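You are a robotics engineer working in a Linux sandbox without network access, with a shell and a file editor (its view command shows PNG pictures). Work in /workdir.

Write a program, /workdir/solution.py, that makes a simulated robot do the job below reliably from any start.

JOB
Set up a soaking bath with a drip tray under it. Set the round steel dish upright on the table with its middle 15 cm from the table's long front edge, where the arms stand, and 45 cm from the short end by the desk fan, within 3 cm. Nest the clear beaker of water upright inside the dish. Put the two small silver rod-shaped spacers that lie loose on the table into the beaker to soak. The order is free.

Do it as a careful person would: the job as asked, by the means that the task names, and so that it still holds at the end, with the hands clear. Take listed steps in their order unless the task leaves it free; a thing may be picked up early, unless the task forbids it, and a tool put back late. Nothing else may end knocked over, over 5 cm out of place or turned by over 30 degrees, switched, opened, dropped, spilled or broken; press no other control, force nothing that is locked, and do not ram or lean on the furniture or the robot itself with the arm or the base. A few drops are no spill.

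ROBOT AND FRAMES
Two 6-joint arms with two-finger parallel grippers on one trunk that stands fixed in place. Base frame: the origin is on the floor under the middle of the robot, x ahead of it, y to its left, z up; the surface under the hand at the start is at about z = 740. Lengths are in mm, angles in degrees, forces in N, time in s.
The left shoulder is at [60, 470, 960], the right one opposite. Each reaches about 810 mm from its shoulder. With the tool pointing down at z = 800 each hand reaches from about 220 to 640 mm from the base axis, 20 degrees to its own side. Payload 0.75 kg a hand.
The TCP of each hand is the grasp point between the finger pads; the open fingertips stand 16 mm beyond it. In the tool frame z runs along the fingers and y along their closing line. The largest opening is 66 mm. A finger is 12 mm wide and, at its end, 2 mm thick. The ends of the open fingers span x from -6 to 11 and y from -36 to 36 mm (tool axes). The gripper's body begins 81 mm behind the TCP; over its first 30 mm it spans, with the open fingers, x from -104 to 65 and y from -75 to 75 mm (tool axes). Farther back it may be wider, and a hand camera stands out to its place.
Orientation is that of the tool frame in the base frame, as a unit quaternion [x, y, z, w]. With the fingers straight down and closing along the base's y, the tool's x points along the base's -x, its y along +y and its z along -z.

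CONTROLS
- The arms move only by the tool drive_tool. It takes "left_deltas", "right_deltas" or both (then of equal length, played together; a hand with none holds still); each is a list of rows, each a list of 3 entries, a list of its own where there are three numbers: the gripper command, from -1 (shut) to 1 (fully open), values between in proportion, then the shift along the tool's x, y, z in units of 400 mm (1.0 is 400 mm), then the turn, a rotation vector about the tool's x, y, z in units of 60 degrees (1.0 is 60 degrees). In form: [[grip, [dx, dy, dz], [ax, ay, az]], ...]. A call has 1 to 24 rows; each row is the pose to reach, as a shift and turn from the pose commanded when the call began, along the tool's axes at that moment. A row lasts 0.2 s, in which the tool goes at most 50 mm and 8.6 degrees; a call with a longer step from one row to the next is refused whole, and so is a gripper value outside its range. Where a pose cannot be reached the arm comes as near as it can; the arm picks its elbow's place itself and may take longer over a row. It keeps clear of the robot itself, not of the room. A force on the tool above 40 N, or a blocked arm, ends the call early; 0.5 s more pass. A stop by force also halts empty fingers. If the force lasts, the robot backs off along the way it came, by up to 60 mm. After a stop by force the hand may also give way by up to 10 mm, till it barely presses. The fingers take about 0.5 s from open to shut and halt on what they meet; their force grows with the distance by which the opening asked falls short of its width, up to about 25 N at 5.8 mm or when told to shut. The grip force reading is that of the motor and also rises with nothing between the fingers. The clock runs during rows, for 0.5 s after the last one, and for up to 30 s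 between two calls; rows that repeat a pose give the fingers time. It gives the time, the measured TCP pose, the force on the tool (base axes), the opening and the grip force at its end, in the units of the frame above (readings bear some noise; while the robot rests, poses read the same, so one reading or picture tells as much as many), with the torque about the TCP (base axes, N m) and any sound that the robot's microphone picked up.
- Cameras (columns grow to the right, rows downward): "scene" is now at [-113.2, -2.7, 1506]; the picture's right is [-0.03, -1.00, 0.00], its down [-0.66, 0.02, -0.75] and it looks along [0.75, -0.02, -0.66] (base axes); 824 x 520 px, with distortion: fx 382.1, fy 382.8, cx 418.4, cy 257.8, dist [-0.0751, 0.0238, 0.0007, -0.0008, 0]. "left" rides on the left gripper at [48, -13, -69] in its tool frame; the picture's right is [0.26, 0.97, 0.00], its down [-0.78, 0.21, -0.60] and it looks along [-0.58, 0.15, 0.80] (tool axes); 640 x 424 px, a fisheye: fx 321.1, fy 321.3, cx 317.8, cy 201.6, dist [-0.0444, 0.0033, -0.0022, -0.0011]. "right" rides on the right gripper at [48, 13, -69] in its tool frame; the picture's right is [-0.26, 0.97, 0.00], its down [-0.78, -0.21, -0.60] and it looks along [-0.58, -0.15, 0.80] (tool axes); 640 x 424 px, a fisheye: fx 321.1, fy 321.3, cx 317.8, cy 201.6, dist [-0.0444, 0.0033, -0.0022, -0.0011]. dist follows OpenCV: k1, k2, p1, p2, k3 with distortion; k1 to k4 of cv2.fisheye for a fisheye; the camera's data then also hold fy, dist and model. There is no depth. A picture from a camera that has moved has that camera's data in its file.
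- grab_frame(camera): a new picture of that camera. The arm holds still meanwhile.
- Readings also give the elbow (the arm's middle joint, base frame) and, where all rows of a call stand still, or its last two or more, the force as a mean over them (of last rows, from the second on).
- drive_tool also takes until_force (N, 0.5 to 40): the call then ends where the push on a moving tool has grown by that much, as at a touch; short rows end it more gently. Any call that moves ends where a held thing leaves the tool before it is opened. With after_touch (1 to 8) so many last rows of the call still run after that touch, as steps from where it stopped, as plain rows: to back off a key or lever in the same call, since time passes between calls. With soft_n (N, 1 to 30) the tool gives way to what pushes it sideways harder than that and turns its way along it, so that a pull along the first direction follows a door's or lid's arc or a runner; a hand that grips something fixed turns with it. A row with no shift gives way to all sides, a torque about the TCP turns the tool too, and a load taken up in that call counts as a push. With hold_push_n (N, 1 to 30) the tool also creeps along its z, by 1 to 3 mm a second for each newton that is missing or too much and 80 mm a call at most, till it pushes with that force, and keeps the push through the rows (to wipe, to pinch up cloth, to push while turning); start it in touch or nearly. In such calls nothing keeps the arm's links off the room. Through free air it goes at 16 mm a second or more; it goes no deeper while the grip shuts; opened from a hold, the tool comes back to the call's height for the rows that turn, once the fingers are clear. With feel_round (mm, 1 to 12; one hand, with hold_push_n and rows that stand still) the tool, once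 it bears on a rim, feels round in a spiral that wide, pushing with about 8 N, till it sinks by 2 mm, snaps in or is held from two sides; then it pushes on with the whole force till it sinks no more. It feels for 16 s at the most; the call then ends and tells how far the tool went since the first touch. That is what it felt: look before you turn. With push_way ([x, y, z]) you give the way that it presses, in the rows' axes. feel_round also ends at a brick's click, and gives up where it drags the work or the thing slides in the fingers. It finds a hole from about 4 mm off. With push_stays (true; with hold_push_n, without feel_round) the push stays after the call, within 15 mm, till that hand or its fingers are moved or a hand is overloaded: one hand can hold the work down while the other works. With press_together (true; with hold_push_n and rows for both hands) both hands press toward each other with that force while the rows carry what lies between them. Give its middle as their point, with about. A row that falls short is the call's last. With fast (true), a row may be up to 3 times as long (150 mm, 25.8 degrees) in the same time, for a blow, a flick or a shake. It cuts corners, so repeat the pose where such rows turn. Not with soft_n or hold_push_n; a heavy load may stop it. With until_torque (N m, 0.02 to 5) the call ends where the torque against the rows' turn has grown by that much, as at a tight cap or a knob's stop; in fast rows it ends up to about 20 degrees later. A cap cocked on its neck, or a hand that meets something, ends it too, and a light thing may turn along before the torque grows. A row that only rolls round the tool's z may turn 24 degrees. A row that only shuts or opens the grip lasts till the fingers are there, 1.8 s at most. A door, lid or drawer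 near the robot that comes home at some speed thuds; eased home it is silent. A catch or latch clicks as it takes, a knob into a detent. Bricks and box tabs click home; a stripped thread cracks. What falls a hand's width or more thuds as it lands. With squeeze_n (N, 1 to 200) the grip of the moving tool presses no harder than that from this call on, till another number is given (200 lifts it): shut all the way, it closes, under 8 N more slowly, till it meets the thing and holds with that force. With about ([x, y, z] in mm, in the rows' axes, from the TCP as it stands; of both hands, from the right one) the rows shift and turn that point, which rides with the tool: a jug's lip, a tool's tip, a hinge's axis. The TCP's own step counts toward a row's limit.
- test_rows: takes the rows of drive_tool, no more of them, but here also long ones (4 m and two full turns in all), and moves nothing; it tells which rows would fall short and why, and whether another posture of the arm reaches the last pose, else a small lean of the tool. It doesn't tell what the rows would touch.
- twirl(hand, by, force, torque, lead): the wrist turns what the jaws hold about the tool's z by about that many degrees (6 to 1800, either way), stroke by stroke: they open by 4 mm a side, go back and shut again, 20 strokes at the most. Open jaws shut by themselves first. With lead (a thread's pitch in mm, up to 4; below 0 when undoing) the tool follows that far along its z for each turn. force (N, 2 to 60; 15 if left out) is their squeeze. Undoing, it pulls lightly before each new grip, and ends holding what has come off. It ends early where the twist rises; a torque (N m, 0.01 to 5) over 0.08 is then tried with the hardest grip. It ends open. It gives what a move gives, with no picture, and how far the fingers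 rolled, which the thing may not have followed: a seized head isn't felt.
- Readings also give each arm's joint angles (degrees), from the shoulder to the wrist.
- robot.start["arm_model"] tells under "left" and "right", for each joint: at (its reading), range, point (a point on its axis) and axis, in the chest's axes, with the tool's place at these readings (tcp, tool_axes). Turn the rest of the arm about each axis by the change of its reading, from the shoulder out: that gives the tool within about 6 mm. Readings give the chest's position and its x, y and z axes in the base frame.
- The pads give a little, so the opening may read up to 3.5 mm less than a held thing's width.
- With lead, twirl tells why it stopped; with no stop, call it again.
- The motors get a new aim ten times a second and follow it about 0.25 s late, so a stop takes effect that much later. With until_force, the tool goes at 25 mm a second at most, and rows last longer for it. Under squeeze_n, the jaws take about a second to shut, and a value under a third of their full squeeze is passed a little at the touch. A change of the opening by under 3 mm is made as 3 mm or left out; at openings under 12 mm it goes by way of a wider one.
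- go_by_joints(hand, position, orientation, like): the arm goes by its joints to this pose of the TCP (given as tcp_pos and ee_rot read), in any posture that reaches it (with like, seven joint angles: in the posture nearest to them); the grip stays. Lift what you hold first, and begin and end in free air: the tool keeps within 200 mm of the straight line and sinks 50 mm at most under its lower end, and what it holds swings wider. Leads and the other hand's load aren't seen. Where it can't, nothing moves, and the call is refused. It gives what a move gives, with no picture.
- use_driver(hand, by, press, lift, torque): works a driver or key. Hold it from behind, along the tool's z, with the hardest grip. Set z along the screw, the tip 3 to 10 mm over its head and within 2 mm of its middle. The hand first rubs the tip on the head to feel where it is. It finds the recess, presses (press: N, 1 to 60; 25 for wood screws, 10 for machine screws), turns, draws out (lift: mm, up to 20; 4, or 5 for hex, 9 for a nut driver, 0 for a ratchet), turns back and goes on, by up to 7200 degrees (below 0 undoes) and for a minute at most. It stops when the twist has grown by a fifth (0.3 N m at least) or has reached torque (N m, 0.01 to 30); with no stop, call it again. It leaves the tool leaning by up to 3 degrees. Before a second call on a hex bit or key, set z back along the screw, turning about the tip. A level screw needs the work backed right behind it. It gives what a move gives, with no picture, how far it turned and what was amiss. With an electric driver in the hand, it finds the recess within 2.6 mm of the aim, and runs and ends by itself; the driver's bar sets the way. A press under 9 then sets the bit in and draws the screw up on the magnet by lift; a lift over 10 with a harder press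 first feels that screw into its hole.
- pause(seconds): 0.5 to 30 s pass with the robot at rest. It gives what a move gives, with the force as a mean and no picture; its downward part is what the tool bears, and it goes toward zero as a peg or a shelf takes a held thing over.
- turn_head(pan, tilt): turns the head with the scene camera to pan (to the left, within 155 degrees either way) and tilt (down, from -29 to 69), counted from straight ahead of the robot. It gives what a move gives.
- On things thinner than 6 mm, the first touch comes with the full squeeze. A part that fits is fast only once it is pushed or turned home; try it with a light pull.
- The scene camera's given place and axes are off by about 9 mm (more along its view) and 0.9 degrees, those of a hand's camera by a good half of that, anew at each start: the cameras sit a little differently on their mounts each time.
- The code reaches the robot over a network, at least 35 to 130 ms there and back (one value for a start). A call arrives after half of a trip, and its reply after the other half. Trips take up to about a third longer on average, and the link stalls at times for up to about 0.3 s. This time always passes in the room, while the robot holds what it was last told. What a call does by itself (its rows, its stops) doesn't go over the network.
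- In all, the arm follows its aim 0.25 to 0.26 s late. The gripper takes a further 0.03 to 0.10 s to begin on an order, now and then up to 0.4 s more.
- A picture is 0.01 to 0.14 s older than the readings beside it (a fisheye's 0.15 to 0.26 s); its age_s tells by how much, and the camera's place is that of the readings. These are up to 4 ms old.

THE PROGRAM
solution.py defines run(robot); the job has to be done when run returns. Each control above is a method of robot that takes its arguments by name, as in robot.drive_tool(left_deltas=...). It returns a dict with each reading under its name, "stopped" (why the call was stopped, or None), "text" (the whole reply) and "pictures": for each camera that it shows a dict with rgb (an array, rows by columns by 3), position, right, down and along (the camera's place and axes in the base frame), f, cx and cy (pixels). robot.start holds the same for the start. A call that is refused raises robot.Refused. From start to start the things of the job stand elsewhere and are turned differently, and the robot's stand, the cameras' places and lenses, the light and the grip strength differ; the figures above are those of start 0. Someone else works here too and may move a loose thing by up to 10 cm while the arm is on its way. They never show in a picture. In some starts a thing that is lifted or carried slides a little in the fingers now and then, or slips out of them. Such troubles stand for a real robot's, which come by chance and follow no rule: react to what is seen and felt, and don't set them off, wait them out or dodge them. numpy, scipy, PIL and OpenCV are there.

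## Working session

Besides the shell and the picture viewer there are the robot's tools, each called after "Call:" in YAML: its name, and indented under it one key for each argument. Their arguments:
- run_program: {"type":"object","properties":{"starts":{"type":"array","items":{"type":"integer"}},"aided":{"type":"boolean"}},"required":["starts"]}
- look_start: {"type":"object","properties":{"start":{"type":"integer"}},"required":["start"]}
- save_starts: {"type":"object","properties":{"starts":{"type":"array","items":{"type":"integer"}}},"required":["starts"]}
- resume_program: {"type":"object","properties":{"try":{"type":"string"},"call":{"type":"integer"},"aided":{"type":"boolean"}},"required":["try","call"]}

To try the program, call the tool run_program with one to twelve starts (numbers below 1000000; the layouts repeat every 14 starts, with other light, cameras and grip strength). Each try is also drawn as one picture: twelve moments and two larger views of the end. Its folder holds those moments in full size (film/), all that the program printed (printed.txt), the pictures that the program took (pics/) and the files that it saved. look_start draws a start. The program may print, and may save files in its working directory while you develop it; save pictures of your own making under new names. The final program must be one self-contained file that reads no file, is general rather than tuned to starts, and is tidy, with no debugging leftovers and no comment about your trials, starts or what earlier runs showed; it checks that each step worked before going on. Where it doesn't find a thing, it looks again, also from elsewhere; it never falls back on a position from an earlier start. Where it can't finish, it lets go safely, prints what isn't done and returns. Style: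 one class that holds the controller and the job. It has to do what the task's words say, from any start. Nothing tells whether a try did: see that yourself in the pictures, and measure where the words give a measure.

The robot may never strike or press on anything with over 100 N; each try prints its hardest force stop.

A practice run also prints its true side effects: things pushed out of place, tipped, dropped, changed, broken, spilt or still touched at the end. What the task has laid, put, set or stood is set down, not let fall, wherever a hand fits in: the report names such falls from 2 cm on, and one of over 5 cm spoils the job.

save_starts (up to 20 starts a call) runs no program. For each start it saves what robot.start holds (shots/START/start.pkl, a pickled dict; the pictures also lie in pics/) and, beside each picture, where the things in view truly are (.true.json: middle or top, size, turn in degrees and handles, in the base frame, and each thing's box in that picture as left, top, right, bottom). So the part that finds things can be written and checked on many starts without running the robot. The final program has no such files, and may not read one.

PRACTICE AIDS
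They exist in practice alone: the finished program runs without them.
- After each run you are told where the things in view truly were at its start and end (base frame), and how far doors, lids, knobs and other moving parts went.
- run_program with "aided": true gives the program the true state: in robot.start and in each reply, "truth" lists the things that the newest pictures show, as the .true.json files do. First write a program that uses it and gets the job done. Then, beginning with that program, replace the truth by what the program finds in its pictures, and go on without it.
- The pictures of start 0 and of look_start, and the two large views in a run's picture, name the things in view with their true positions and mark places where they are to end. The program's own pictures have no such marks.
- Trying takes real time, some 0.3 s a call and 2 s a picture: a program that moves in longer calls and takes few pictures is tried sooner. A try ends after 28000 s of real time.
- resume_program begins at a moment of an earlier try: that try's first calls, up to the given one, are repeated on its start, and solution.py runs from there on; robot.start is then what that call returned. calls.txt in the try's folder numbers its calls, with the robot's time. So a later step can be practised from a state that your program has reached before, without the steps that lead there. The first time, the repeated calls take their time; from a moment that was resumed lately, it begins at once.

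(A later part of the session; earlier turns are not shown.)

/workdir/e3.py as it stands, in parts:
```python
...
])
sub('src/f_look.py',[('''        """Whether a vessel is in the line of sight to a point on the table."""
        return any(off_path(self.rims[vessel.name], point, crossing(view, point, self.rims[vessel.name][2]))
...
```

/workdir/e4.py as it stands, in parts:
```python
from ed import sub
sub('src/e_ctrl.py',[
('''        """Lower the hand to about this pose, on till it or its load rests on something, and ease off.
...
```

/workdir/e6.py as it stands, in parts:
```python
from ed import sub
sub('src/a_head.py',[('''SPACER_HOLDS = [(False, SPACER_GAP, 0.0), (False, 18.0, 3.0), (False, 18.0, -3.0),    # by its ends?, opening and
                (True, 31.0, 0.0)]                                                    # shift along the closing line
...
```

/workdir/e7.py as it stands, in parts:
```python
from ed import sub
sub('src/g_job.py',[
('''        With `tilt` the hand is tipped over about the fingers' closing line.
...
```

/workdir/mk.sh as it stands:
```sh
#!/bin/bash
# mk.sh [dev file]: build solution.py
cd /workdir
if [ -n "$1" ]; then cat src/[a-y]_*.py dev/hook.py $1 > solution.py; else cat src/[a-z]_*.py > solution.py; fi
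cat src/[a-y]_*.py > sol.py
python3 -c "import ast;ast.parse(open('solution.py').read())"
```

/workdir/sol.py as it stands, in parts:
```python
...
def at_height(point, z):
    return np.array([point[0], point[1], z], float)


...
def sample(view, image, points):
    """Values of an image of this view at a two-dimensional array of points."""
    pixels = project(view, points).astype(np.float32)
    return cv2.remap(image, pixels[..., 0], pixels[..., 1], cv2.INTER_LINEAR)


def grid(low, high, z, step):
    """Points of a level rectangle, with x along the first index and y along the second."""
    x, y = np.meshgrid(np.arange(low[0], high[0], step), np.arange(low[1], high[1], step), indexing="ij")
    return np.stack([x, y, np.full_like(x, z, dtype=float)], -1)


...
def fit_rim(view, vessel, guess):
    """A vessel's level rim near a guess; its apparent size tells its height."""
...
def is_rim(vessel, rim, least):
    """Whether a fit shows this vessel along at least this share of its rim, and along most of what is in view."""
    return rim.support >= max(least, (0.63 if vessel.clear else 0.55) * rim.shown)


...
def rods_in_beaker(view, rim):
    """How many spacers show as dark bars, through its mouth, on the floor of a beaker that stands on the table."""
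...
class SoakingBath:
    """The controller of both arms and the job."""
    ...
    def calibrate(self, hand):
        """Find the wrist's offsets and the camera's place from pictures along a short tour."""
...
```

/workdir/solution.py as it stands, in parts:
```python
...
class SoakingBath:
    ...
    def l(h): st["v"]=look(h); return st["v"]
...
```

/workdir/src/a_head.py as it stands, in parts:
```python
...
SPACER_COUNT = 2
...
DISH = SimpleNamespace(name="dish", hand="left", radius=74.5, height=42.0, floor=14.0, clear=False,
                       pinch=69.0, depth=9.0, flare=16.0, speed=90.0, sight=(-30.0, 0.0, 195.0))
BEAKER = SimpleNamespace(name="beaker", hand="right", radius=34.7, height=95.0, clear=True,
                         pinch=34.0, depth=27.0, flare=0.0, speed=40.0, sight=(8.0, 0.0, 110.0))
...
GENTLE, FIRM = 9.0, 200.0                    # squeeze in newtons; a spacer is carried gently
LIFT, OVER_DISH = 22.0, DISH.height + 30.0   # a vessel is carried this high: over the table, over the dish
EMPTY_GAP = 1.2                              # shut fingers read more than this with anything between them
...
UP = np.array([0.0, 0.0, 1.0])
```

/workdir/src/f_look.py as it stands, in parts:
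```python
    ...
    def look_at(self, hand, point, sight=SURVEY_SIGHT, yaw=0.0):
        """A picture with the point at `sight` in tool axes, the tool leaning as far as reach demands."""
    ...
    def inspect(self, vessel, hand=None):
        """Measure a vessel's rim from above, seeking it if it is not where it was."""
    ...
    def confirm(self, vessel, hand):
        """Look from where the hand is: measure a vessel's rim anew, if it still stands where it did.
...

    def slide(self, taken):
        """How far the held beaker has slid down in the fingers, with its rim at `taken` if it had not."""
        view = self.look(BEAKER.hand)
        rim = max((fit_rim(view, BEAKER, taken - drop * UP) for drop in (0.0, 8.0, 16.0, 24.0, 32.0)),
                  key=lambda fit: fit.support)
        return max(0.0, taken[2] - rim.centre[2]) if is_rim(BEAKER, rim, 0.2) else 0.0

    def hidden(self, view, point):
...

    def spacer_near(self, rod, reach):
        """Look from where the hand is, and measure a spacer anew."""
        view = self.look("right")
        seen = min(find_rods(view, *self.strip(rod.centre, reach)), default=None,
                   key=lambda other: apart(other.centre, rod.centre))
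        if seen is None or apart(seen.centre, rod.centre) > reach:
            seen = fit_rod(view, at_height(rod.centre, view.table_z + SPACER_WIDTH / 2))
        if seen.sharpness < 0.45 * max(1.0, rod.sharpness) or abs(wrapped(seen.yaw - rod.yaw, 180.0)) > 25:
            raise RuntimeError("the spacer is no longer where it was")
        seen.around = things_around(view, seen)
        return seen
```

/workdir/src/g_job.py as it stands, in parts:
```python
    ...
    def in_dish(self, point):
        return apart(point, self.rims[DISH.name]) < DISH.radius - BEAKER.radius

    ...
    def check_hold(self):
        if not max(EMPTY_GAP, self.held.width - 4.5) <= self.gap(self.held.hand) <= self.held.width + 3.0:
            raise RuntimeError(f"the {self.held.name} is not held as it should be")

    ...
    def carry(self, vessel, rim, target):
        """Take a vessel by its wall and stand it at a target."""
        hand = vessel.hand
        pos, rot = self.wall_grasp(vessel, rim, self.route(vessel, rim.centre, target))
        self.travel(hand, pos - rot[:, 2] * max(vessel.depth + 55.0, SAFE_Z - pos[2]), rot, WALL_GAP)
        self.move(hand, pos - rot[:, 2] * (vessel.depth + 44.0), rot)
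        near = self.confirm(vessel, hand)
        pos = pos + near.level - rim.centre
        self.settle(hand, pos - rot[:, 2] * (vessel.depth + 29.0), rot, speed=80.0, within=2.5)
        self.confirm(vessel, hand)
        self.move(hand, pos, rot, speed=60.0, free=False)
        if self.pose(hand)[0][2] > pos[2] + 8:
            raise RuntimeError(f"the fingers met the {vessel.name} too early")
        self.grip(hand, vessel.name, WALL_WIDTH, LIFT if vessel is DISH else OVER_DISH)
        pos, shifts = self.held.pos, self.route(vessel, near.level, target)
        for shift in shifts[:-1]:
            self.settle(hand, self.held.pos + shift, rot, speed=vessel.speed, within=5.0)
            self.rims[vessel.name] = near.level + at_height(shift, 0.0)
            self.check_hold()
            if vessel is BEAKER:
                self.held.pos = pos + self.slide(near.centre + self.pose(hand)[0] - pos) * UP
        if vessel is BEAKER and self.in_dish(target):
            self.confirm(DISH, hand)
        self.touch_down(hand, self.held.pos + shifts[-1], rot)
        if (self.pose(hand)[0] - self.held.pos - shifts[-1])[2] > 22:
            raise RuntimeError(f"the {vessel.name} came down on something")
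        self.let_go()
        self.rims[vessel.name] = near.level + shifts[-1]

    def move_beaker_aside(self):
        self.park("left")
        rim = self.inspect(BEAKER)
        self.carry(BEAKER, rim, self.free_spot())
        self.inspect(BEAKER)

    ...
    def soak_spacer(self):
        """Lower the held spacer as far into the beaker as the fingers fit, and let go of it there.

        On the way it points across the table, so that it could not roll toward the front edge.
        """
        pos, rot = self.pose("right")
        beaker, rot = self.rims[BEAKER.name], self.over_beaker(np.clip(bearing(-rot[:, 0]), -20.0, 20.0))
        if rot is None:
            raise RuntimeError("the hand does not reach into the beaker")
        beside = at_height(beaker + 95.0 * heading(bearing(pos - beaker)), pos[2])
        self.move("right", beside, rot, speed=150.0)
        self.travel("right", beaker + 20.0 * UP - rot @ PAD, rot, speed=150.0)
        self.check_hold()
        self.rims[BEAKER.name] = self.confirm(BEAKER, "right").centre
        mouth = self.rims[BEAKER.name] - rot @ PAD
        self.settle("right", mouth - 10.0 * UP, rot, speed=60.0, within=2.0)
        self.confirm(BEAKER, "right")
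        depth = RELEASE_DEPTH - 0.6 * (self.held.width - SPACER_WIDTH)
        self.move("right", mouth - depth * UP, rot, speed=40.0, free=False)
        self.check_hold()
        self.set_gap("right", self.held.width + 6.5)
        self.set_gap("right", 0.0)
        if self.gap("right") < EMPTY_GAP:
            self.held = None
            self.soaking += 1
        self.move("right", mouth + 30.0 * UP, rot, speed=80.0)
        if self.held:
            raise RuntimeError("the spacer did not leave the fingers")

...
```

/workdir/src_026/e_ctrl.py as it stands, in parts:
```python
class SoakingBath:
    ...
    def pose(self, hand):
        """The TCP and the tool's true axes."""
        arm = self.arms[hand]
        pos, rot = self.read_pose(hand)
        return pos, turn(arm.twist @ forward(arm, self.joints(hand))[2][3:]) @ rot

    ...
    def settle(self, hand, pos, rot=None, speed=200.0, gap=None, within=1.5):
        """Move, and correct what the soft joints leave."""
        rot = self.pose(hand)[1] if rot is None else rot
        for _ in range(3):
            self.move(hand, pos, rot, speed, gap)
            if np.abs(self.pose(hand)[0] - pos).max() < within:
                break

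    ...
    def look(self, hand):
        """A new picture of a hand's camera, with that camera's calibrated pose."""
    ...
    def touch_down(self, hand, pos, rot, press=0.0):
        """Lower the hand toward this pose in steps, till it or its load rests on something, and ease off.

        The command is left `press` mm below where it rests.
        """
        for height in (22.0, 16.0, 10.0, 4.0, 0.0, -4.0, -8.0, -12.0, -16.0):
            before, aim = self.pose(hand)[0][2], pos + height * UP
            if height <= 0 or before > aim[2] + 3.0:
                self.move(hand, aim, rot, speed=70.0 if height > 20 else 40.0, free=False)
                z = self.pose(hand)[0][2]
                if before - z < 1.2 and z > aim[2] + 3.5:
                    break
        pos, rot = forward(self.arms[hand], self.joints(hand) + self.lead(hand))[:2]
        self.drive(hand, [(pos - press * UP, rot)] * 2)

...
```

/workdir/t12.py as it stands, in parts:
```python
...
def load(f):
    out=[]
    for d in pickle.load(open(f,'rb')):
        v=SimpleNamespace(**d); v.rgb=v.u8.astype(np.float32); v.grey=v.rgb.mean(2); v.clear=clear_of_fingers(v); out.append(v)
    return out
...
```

```bash
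cd /workdir && python3 - <<'EOF'
from ed import sub as S
sub=lambda p,a,b: S(p,[(a,b)])
sub('src/a_head.py','DISH.height + 30.0','DISH.height + 38.0')
sub('src/g_job.py','''            self.settle(hand, self.held.pos + shift, rot, speed=vessel.speed, within=5.0)
            self.rims[vessel.name] = near.level + at_height(shift, 0.0)
            self.check_hold()
            if vessel is BEAKER:
                self.held.pos = pos + self.slide(near.centre + self.pose(hand)[0] - pos) * UP
        if vessel is BEAKER and self.in_dish(target):
            self.confirm(DISH, hand)
        self.touch_down(hand, self.held.pos + shifts[-1], rot)
        if (self.pose(hand)[0] - self.held.pos - shifts[-1])[2] > 22:
''','''            self.settle(hand, pos + shift, rot, speed=vessel.speed, within=5.0)
            self.rims[vessel.name] = near.level + at_height(shift, 0.0)
            self.check_hold()
        if vessel is BEAKER and self.in_dish(target):
            self.confirm(DISH, hand)
        self.touch_down(hand, pos + shifts[-1], rot)
        moved = self.pose(hand)[0] - pos
        too_high = (moved - shifts[-1])[2]
        if too_high > 20 and too_high - self.slide(vessel, near.centre + moved) > 20:
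''')
sub('src/f_look.py','''    def slide(self, taken):
        """How far the held beaker has slid down in the fingers, with its rim at `taken` if it had not."""
        view = self.look(BEAKER.hand)
        rim = max((fit_rim(view, BEAKER, taken - drop * UP) for drop in (0.0, 8.0, 16.0, 24.0, 32.0)),
                  key=lambda fit: fit.support)
        return max(0.0, taken[2] - rim.centre[2]) if is_rim(BEAKER, rim, 0.2) else 0.0
''','''    def slide(self, vessel, unslid):
        """How far a held vessel has slid down in the fingers, given where its rim would otherwise be."""
        view = self.look(vessel.hand)
        rim = max((fit_rim(view, vessel, unslid - drop * UP) for drop in range(0, 33, 8)), key=lambda fit: fit.support)
        return unslid[2] - rim.centre[2] if is_rim(vessel, rim, 0.2) else 0.0
''')
sub('src/e_ctrl.py','for height in (22.0, 16.0, 10.0, 4.0, 0.0, -4.0, -8.0, -12.0, -16.0):','for height in (34.0, 28.0, 22.0, 16.0, 10.0, 4.0, 0.0, -4.0, -8.0, -12.0, -16.0):')
sub('src/e_ctrl.py','speed=70.0 if height > 20 else 40.0, free=False)','speed=40.0, free=False)')
sub('src/g_job.py','''        rim = self.inspect(BEAKER)
        return not self.in_dish(rim.centre) and rods_in_beaker(rim.view, rim.centre) == SPACER_COUNT
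''','''        return self.spacers_seen_soaking()
''')
sub('src/f_look.py','''    def spacer_near(self''','''    def spacers_seen_soaking(self):
        """Whether both spacers show in the beaker from some side; the dish's dark floor would hide them."""
        rim = self.inspect(BEAKER).centre
        views = (self.look_at("right", rim, BEAKER.sight, yaw) for yaw in (0.0, -60.0, 60.0))
        return not self.in_dish(rim) and any(
            view and rods_in_beaker(view, fit_rim(view, BEAKER, rim).centre) == SPACER_COUNT for view in views)

    def spacer_near(self''')
EOF
./mk.sh; cat runs/026_start153/printed.txt; python3 - <<'EOF'
import json,glob,numpy as np
for f in sorted(glob.glob('/workdir/runs/026_start153/pics/*_right.json')):
    j=json.load(open(f)); p=j['position']
    if abs(p[2]-1014)<12: print(f[-14:],p)
EOF
grep -n "" runs/026_start153/calls.txt | tail -1
```

```text
Mishap: stopped in row 6 (right hand): the held thing left the tool; the commanded pose is now the measured one.
NOT done: both spacers in the beaker.
Done: the hands clear.
Done: the dish at its place with the beaker in it.
044_right.json [325.4, -118.0, 1017.9]
046_right.json [314.0, -278.6, 1008.4]
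064_right.json [249.3, -248.8, 1014.9]
133_right.json [247.4, -251.2, 1013.5]
165_right.json [358.8, -78.2, 1019.9]
168_right.json [248.8, -250.6, 1012.7]
170_right.json [248.2, -250.7, 1012.0]
205_right.json [249.0, -249.2, 1011.5]
253_right.json [318.0, -25.3, 1018.0]
285_right.json [360.7, -77.9, 1020.0]
298_right.json [318.1, -25.9, 1016.7]
267:267 428.1 s drive_tool
```

```bash
cd /workdir && python3 - <<'EOF'
import glob
pics=[f.split('/')[-1] for f in sorted(glob.glob('runs/026_start153/pics/*.png')) if not f.split('/')[-1].startswith('000')]
calls=[l.split() for l in open('runs/026_start153/calls.txt') if 'grab' in l]
print(len(pics),len(calls)); print([(p,c[0]) for p,c in zip(pics,calls) if p[:3] in('165','168','170','205')])
EOF
cat > dev/probe8.py <<'EOF'
def run(robot):
    job = SoakingBath(robot)
    job.corner=np.array([200.,420.,740.]); job.rims={"beaker":np.array([286.,-257.,835.]),"dish":np.array([338.,89.,782.])}
    job.calibrate("right")
    rim=job.inspect(BEAKER).centre; ims=[]
    for yaw in (0.,-60.,60.):
        view=job.look_at("right",rim,BEAKER.sight,yaw)
        c=fit_rim(view,BEAKER,rim).centre
        print(yaw,c,rods_in_beaker(view,c))
        ims.append(sample(view,view.rgb,grid(c[:2]-36,c[:2]+36,c[2]-88,.25)[:288,:288]).astype(np.uint8))
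    cv2.imwrite("floor.png",np.hstack(ims)[...,::-1])
    print(job.spacers_seen_soaking())
EOF
cat sol.py dev/probe8.py > solution.py
```

```text
95 95
[('165_right.png', '140'), ('168_right.png', '142'), ('170_right.png', '144'), ('205_right.png', '176')]
```

Call:
resume_program:
  try: "026_start153"
  call: 144

```text
start 153: the program ran to its end; ended at 264 s after 26 calls; force stops 0; side effects: none; picture: runs/046_start153/film.png
truly, at the start (base frame, mm): steel parts dish middle [338.0, 89.0, 761.0], turned 83.0 degrees; table front strip top [335.0, -170.0, 740.0], turned -90.0 degrees; lab beaker middle [286.0, -257.0, 787.0], turned 0.0 degrees; 20 mm steel spacer middle [432.0, -224.0, 743.0], turned 88.0 degrees; 20 mm steel spacer middle [455.0, -86.0, 743.0], turned -146.0 degrees; soldering iron middle [581.0, 50.0, 778.0], turned -90.0 degrees; sponge middle [530.0, 155.0, 756.0]; soldering iron cord middle [542.0, -13.0, 748.0]; kitchen scale tare button middle [475.0, 245.0, 759.0], slid to -0.0 (shut 0.0, open 2.0); soldering iron rest middle [568.0, 50.0, 761.0], turned -90.0 degrees; green practice board middle [510.0, -120.0, 744.0], turned -84.0 degrees; cell tester button middle [506.0, -250.0, 763.0], slid to -0.0 (shut 0.0, open 2.0); green rechargeable cell middle [483.0, -355.0, 747.0], turned -95.0 degrees; orange cell tester middle [535.0, -250.0, 754.0], turned -90.0 degrees; blue rechargeable cell middle [525.0, -358.0, 747.0], turned -91.0 degrees; kitchen scale middle [561.0, 300.0, 749.0], turned -90.0 degrees
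truly, at the end (base frame, mm): steel parts dish middle [338.0, 89.0, 761.0], turned 83.0 degrees; table front strip top [335.0, -170.0, 740.0], turned -90.0 degrees; lab beaker middle [286.0, -257.0, 787.0], turned 0.0 degrees; 20 mm steel spacer middle [293.0, -279.0, 747.0], turned 20.0 degrees; 20 mm steel spacer middle [288.0, -236.0, 747.0], turned -160.0 degrees; cell tester button middle [506.0, -250.0, 763.0], slid to -0.0 (shut 0.0, open 2.0); green rechargeable cell middle [483.0, -355.0, 747.0], turned -95.0 degrees; orange cell tester middle [535.0, -250.0, 754.0], turned -90.0 degrees; green practice board middle [510.0, -120.0, 744.0], turned -84.0 degrees; blue rechargeable cell middle [525.0, -358.0, 747.0], turned -91.0 degrees; blue memory card middle [490.0, -440.0, 741.0], turned -98.0 degrees; kitchen scale tare button middle [475.0, 245.0, 759.0], slid to -0.0 (shut 0.0, open 2.0); orange rechargeable cell middle [559.0, -361.0, 747.0], turned -87.0 degrees; black memory card middle [550.0, -440.0, 741.0], turned -84.0 degrees; purple rechargeable cell middle [601.0, -364.0, 747.0], turned -83.0 degrees; soldering iron cord middle [542.0, -13.0, 748.0]
truly, parts that move: kitchen scale tare button slides from 0 (shut) to 2 (open) mm: -0 at the start, -0 to -0 on the way, -0 at the end; cell tester button slides from 0 (shut) to 2 (open) mm: -0 at the start, -0 to -0 on the way, -0 at the end; desk fan vanes turns from 0 (shut) to 180 (open) degrees: 0 at the start, 0 to 0 on the way, 0 at the end; soldering heat dial turns from 0 (shut) to 200 (open) degrees: 0 at the start, 0 to 0 on the way, 0 at the end; card writer button slides from 0 (shut) to 2 (open) mm: -0 at the start, -0 to -0 on the way, -0 at the end; soldering station switch slides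 from 0 (shut) to 14 (open) mm: 0 at the start, 0 to 0 on the way, 0 at the end; motor wheel turns from 0 (shut) to 360 (open) degrees: -0 at the start, -0 to -0 on the way, -0 at the end; battery pack switch slides from 0 (shut) to 14 (open) mm: 0 at the start, 0 to 0 on the way, 0 at the end
0.0 [ 286.64155321 -259.84017841  831.28561907] 1
-60.0 [ 288.88796912 -257.27502127  830.19393236] 1
60.0 [ 288.28711908 -263.38950374  831.28537759] 1
True
```

View /workdir/runs/046_start153/floor.png

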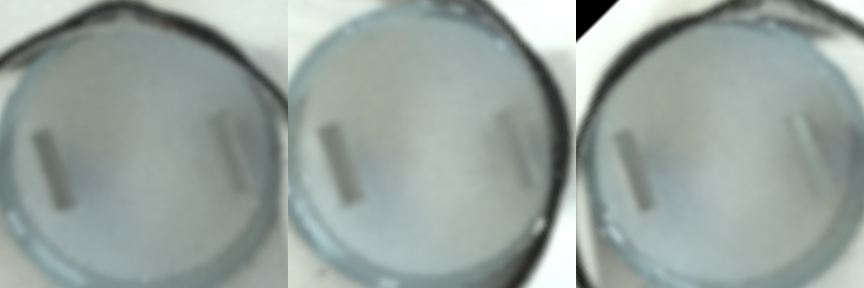

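```bash
cd /workdir && cat cnt4.py; python3 - <<'EOF'
import pickle
D=pickle.load(open('cnt.pkl','rb')); print(len(D), D[0].keys()); print([(d['name'],d['n']) for d in D][:200])
EOF
```

```text
from dv import *
import itertools
O=pickle.load(open('cnt.pkl','rb'))
for o in O:
    o['view'].grey=o['view'].grey.astype(np.float32); o['view'].clear=o['view'].clear.astype(np.float32)
T=[i for i,o in enumerate(O) if (o['rim'][2]<842 or np.mean(o['crop'][50:94,50:94])>125) and not 6<=i<=12]
ONE=[136,137,138,139,149,150,155,140,154,55,120,97,118,94,186,95,121,93,119,96,123,122,185]
ZERO=[i for i in T if O[i]['n']<.01]; TWO=[i for i in T if i not in ONE+ZERO]
P={}
for i in T:
    view,rim=O[i]['view'],O[i]['rim']
    points = grid(rim[:2] - 34, rim[:2] + 34, rim[2] - BEAKER.height + 7, 0.5)
    level, shown = shade(view, points)
    r=np.max([np.linalg.norm((s - rim)[..., :2], axis=-1) for s in (points, crossing(view, points, rim[2]))],0)
    soft=ndimage.gaussian_filter(level,1.0)
    P[i]=points,shown,r,dict(med=ndimage.median_filter(level,41)-soft,top=ndimage.black_tophat(soft,19),top2=ndimage.black_tophat(soft,27))
def covers(i,kind,thr,margin):
    points,shown,r,D=P[i]
    spots=points[ndimage.binary_opening(shown&(r<BEAKER.radius-margin)&(D[kind]>thr),iterations=2)]; out=[]
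    for _ in range(2):
        if len(spots)<5: out.append(0); continue
        best=None
        for yaw in range(0,180,15):
            t=(spots@turn(UP*yaw))[:,:2]; d=np.abs(t[::7,None]-t)
            n=(d<(SPACER_LENGTH/2,SPACER_WIDTH/2)).all(2).sum(1); k=n.argmax()
            if best is None or n[k]>best[0]: best=n[k],(d[k]<(SPACER_LENGTH/2+2,SPACER_WIDTH/2+2)).all(1)
        out.append(best[0]*.25/110); spots=spots[~best[1]]
    return out
for kind,thr,margin in itertools.product(('med','top','top2'),(.05,.07,.1),(4,5)):
    z=max(covers(i,kind,thr,margin)[0] for i in ZERO); o=sorted(covers(i,kind,thr,margin)[1] for i in ONE); t=sorted(covers(i,kind,thr,margin)[1] for i in TWO)
    print(kind,thr,margin,'zero %.2f'%z,'one',np.round(o[-3:],2).tolist(),'two',np.round(t[:8],2).tolist(),len(t),flush=True)
208 dict_keys(['name', 'rim', 'view', 'crop', 'n'])
[('13.12.23', np.float64(0.0)), ('13.12.37', np.float64(0.8136363636363636)), ('13.12.38', np.float64(0.9477272727272728)), ('13.12.54', np.float64(0.9113636363636364)), ('13.12.55', np.float64(0.8568181818181818)), ('13.12.61', np.float64(0.6704545454545454)), ('13.12.65', np.float64(0.740909090909091)), ('13.12.66', np.float64(2.272727272727273)), ('13.12.74', np.float64(2.1954545454545453)), ('13.12.75', np.float64(2.2636363636363637)), ('13.12.91', np.float64(2.275)), ('13.12.92', np.float64(2.2545454545454544)), ('13.12.95', np.float64(3.213636363636364)), ('13.13.23', np.float64(0.0)), ('13.13.32', np.float64(0.9545454545454546)), ('13.13.38', np.float64(1.3204545454545455)), ('13.13.42', np.float64(1.4431818181818181)), ('13.13.43', np.float64(2.2204545454545452)), ('13.15.23', np.float64(0.0)), ('13.15.32', np.float64(2.1159090909090907)), ('13.15.38', np.float64(1.6409090909090909)), ('13.15.42', np.float64(0.12727272727272726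)), ('13.15.43', np.float64(0.5590909090909091)), ('13.19.23', np.float64(0.0)), ('13.19.24', np.float64(0.0)), ('13.19.27', np.float64(0.0)), ('13.19.36', np.float64(0.0)), ('13.19.45', np.float64(1.7181818181818183)), ('13.19.62', np.float64(1.675)), ('13.19.65', np.float64(1.8113636363636363)), ('13.19.70', np.float64(1.75)), ('13.19.73', np.float64(1.9272727272727272)), ('13.19.88', np.float64(1.8863636363636365)), ('13.19.93', np.float64(2.315909090909091)), ('13.6.23', np.float64(0.0)), ('13.6.32', np.float64(1.509090909090909)), ('13.6.38', np.float64(1.4863636363636363)), ('13.6.42', np.float64(0.7022727272727273)), ('13.6.43', np.float64(1.3613636363636363)), ('13.7.23', np.float64(0.0)), ('13.7.24', np.float64(0.0)), ('13.7.27', np.float64(0.0)), ('13.7.36', np.float64(1.084090909090909)), ('13.7.42', np.float64(1.65)), ('13.7.46', np.float64(0.7)), ('13.7.47', np.float64(1.7840909090909092)), ('14.100.24', np.float64(0.0)), ('14.100.25', np.float64(0.0)), ('14.100.28', np.float64(0.0)), ('14.100.42', np.float64(1.8068181818181819)), ('14.100.46', np.float64(0.5613636363636364)), ('14.100.47', np.float64(0.9863636363636363)), ('14.101.23', np.float64(0.0)), ('14.101.24', np.float64(0.0)), ('14.101.27', np.float64(0.0)), ('14.101.37', np.float64(1.1522727272727273)), ('14.101.57', np.float64(1.7795454545454545)), ('14.101.58', np.float64(1.759090909090909)), ('14.101.64', np.float64(1.7522727272727272)), ('14.101.68', np.float64(0.6386363636363637)), ('14.101.69', np.float64(1.0886363636363636)), ('14.102.23', np.float64(0.0)), ('14.102.24', np.float64(0.0)), ('14.102.27', np.float64(0.0)), ('14.102.41', np.float64(1.5431818181818182)), ('14.102.45', np.float64(0.46136363636363636)), ('14.102.46', np.float64(1.0522727272727272)), ('14.103.23', np.float64(0.0)),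 ('14.103.24', np.float64(0.0)), ('14.103.27', np.float64(0.0)), ('14.103.41', np.float64(1.8068181818181819)), ('14.103.45', np.float64(0.12272727272727273)), ('14.103.46', np.float64(1.6568181818181817)), ('14.104.23', np.float64(0.0)), ('14.104.37', np.float64(1.8022727272727272)), ('14.104.41', np.float64(0.7909090909090909)), ('14.104.42', np.float64(2.640909090909091)), ('14.105.23', np.float64(0.0)), ('14.105.24', np.float64(0.0)), ('14.105.27', np.float64(0.0)), ('14.105.41', np.float64(0.4818181818181818)), ('14.105.45', np.float64(1.3113636363636363)), ('14.105.46', np.float64(3.1340909090909093)), ('14.106.23', np.float64(0.0)), ('14.106.24', np.float64(0.0)), ('14.106.27', np.float64(0.0)), ('14.106.36', np.float64(0.0)), ('14.106.50', np.float64(1.5954545454545455)), ('14.106.54', np.float64(0.8590909090909091)), ('14.106.55', np.float64(1.893181818181818)), ('14.107.23', np.float64(0.0)), ('14.107.24', np.float64(0.0)), ('14.107.27', np.float64(0.0)), ('14.107.39', np.float64(0.8772727272727273)), ('14.107.47', np.float64(1.0613636363636363)), ('14.107.56', np.float64(0.9818181818181818)), ('14.107.65', np.float64(0.9386363636363636)), ('14.107.74', np.float64(0.8227272727272728)), ('14.107.84', np.float64(1.759090909090909)), ('14.107.89', np.float64(2.213636363636364)), ('14.108.23', np.float64(0.0)), ('14.108.37', np.float64(1.4477272727272728)), ('14.108.42', np.float64(1.1363636363636365)), ('14.109.23', np.float64(0.0)), ('14.109.24', np.float64(0.0)), ('14.109.27', np.float64(0.0)), ('14.109.36', np.float64(0.0)), ('14.109.45', np.float64(0.0)), ('14.109.59', np.float64(1.3)), ('14.109.64', np.float64(0.175)), ('14.110.23', np.float64(0.0)), ('14.110.31', np.float64(0.0)), ('14.110.45', np.float64(1.606818181818182)), ('14.110.49', np.float64(1.5886363636363636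)), ('14.110.50', np.float64(2.147727272727273)), ('14.111.23', np.float64(0.0)), ('14.111.32', np.float64(0.0)), ('14.111.41', np.float64(0.0)), ('14.111.54', np.float64(1.018181818181818)), ('14.111.63', np.float64(1.059090909090909)), ('14.111.72', np.float64(0.9681818181818181)), ('14.111.81', np.float64(1.0431818181818182)), ('14.111.90', np.float64(1.0431818181818182)), ('14.111.101', np.float64(1.0636363636363637)), ('14.111.105', np.float64(0.7204545454545455)), ('14.111.106', np.float64(1.4727272727272727)), ('14.111.114', np.float64(1.7659090909090909)), ('14.111.120', np.float64(0.8613636363636363)), ('14.111.121', np.float64(1.6568181818181817)), ('20.112.23', np.float64(0.0)), ('20.112.24', np.float64(0.0)), ('20.112.27', np.float64(0.0)), ('20.112.41', np.float64(2.309090909090909)), ('20.112.45', np.float64(0.029545454545454545)), ('20.112.46', np.float64(1.3113636363636363)), ('20.113.23', np.float64(0.0)), ('20.113.36', np.float64(0.8136363636363636)), ('20.113.37', np.float64(0.8227272727272728)), ('20.113.47', np.float64(1.1522727272727273)), ('20.113.48', np.float64(1.009090909090909)), ('20.113.51', np.float64(1.059090909090909)), ('20.113.61', np.float64(1.6727272727272726)), ('20.113.66', np.float64(0.5613636363636364)), ('20.114.23', np.float64(0.0)), ('20.114.24', np.float64(0.0)), ('20.114.27', np.float64(0.0)), ('20.114.41', np.float64(1.65)), ('20.114.46', np.float64(1.5795454545454546)), ('20.115.23', np.float64(0.0)), ('20.115.28', np.float64(1.0159090909090909)), ('20.115.31', np.float64(1.075)), ('20.115.41', np.float64(1.809090909090909)), ('20.115.46', np.float64(0.865909090909091)), ('20.116.23', np.float64(0.0)), ('20.116.28', np.float64(1.1772727272727272)), ('20.116.31', np.float64(1.2477272727272728)), ('20.116.41', np.float64(1.5931818181818183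)), ('20.116.45', np.float64(0.55)), ('20.116.46', np.float64(1.3909090909090909)), ('20.117.23', np.float64(0.0)), ('20.117.24', np.float64(0.0)), ('20.117.27', np.float64(0.0)), ('20.117.41', np.float64(1.7431818181818182)), ('20.117.50', np.float64(1.5)), ('20.117.53', np.float64(1.475)), ('20.117.59', np.float64(1.3772727272727272)), ('20.117.63', np.float64(1.0022727272727272)), ('20.117.64', np.float64(1.7181818181818183)), ('20.118.23', np.float64(0.0)), ('20.118.37', np.float64(1.325)), ('20.118.41', np.float64(1.75)), ('20.118.42', np.float64(2.327272727272727)), ('20.119.23', np.float64(0.0)), ('20.119.24', np.float64(0.0)), ('20.119.27', np.float64(0.0)), ('20.119.36', np.float64(0.0)), ('20.119.50', np.float64(1.0)), ('20.119.54', np.float64(1.165909090909091)), ('20.119.55', np.float64(2.331818181818182)), ('20.120.23', np.float64(0.0)), ('20.120.24', np.float64(0.0)), ('20.120.27', np.float64(0.0)), ('20.120.41', np.float64(1.4954545454545454)), ('20.120.46', np.float64(1.4568181818181818)), ('20.121.23', np.float64(0.0)), ('20.121.28', np.float64(0.7954545454545454)), ('20.121.31', np.float64(0.5522727272727272)), ('20.121.41', np.float64(1.825)), ('20.121.46', np.float64(1.7295454545454545)), ('20.122.23', np.float64(0.0)), ('20.122.41', np.float64(0.9590909090909091)), ('20.122.45', np.float64(1.4090909090909092)), ('20.122.46', np.float64(2.690909090909091)), ('20.123.23', np.float64(0.0)), ('20.123.24', np.float64(0.0)), ('20.123.27', np.float64(0.0)), ('20.123.41', np.float64(1.690909090909091)), ('20.123.46', np.float64(0.2318181818181818)), ('134.061', np.float64(0.0)), ('134.064', np.float64(0.0))]
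```

```bash
cd /workdir && ./mk.sh && awk 'length>120' solution.py | head; diff <(cat src_026/[a-z]_*.py) solution.py | grep -c '^[<>]'
```

```text
46
```

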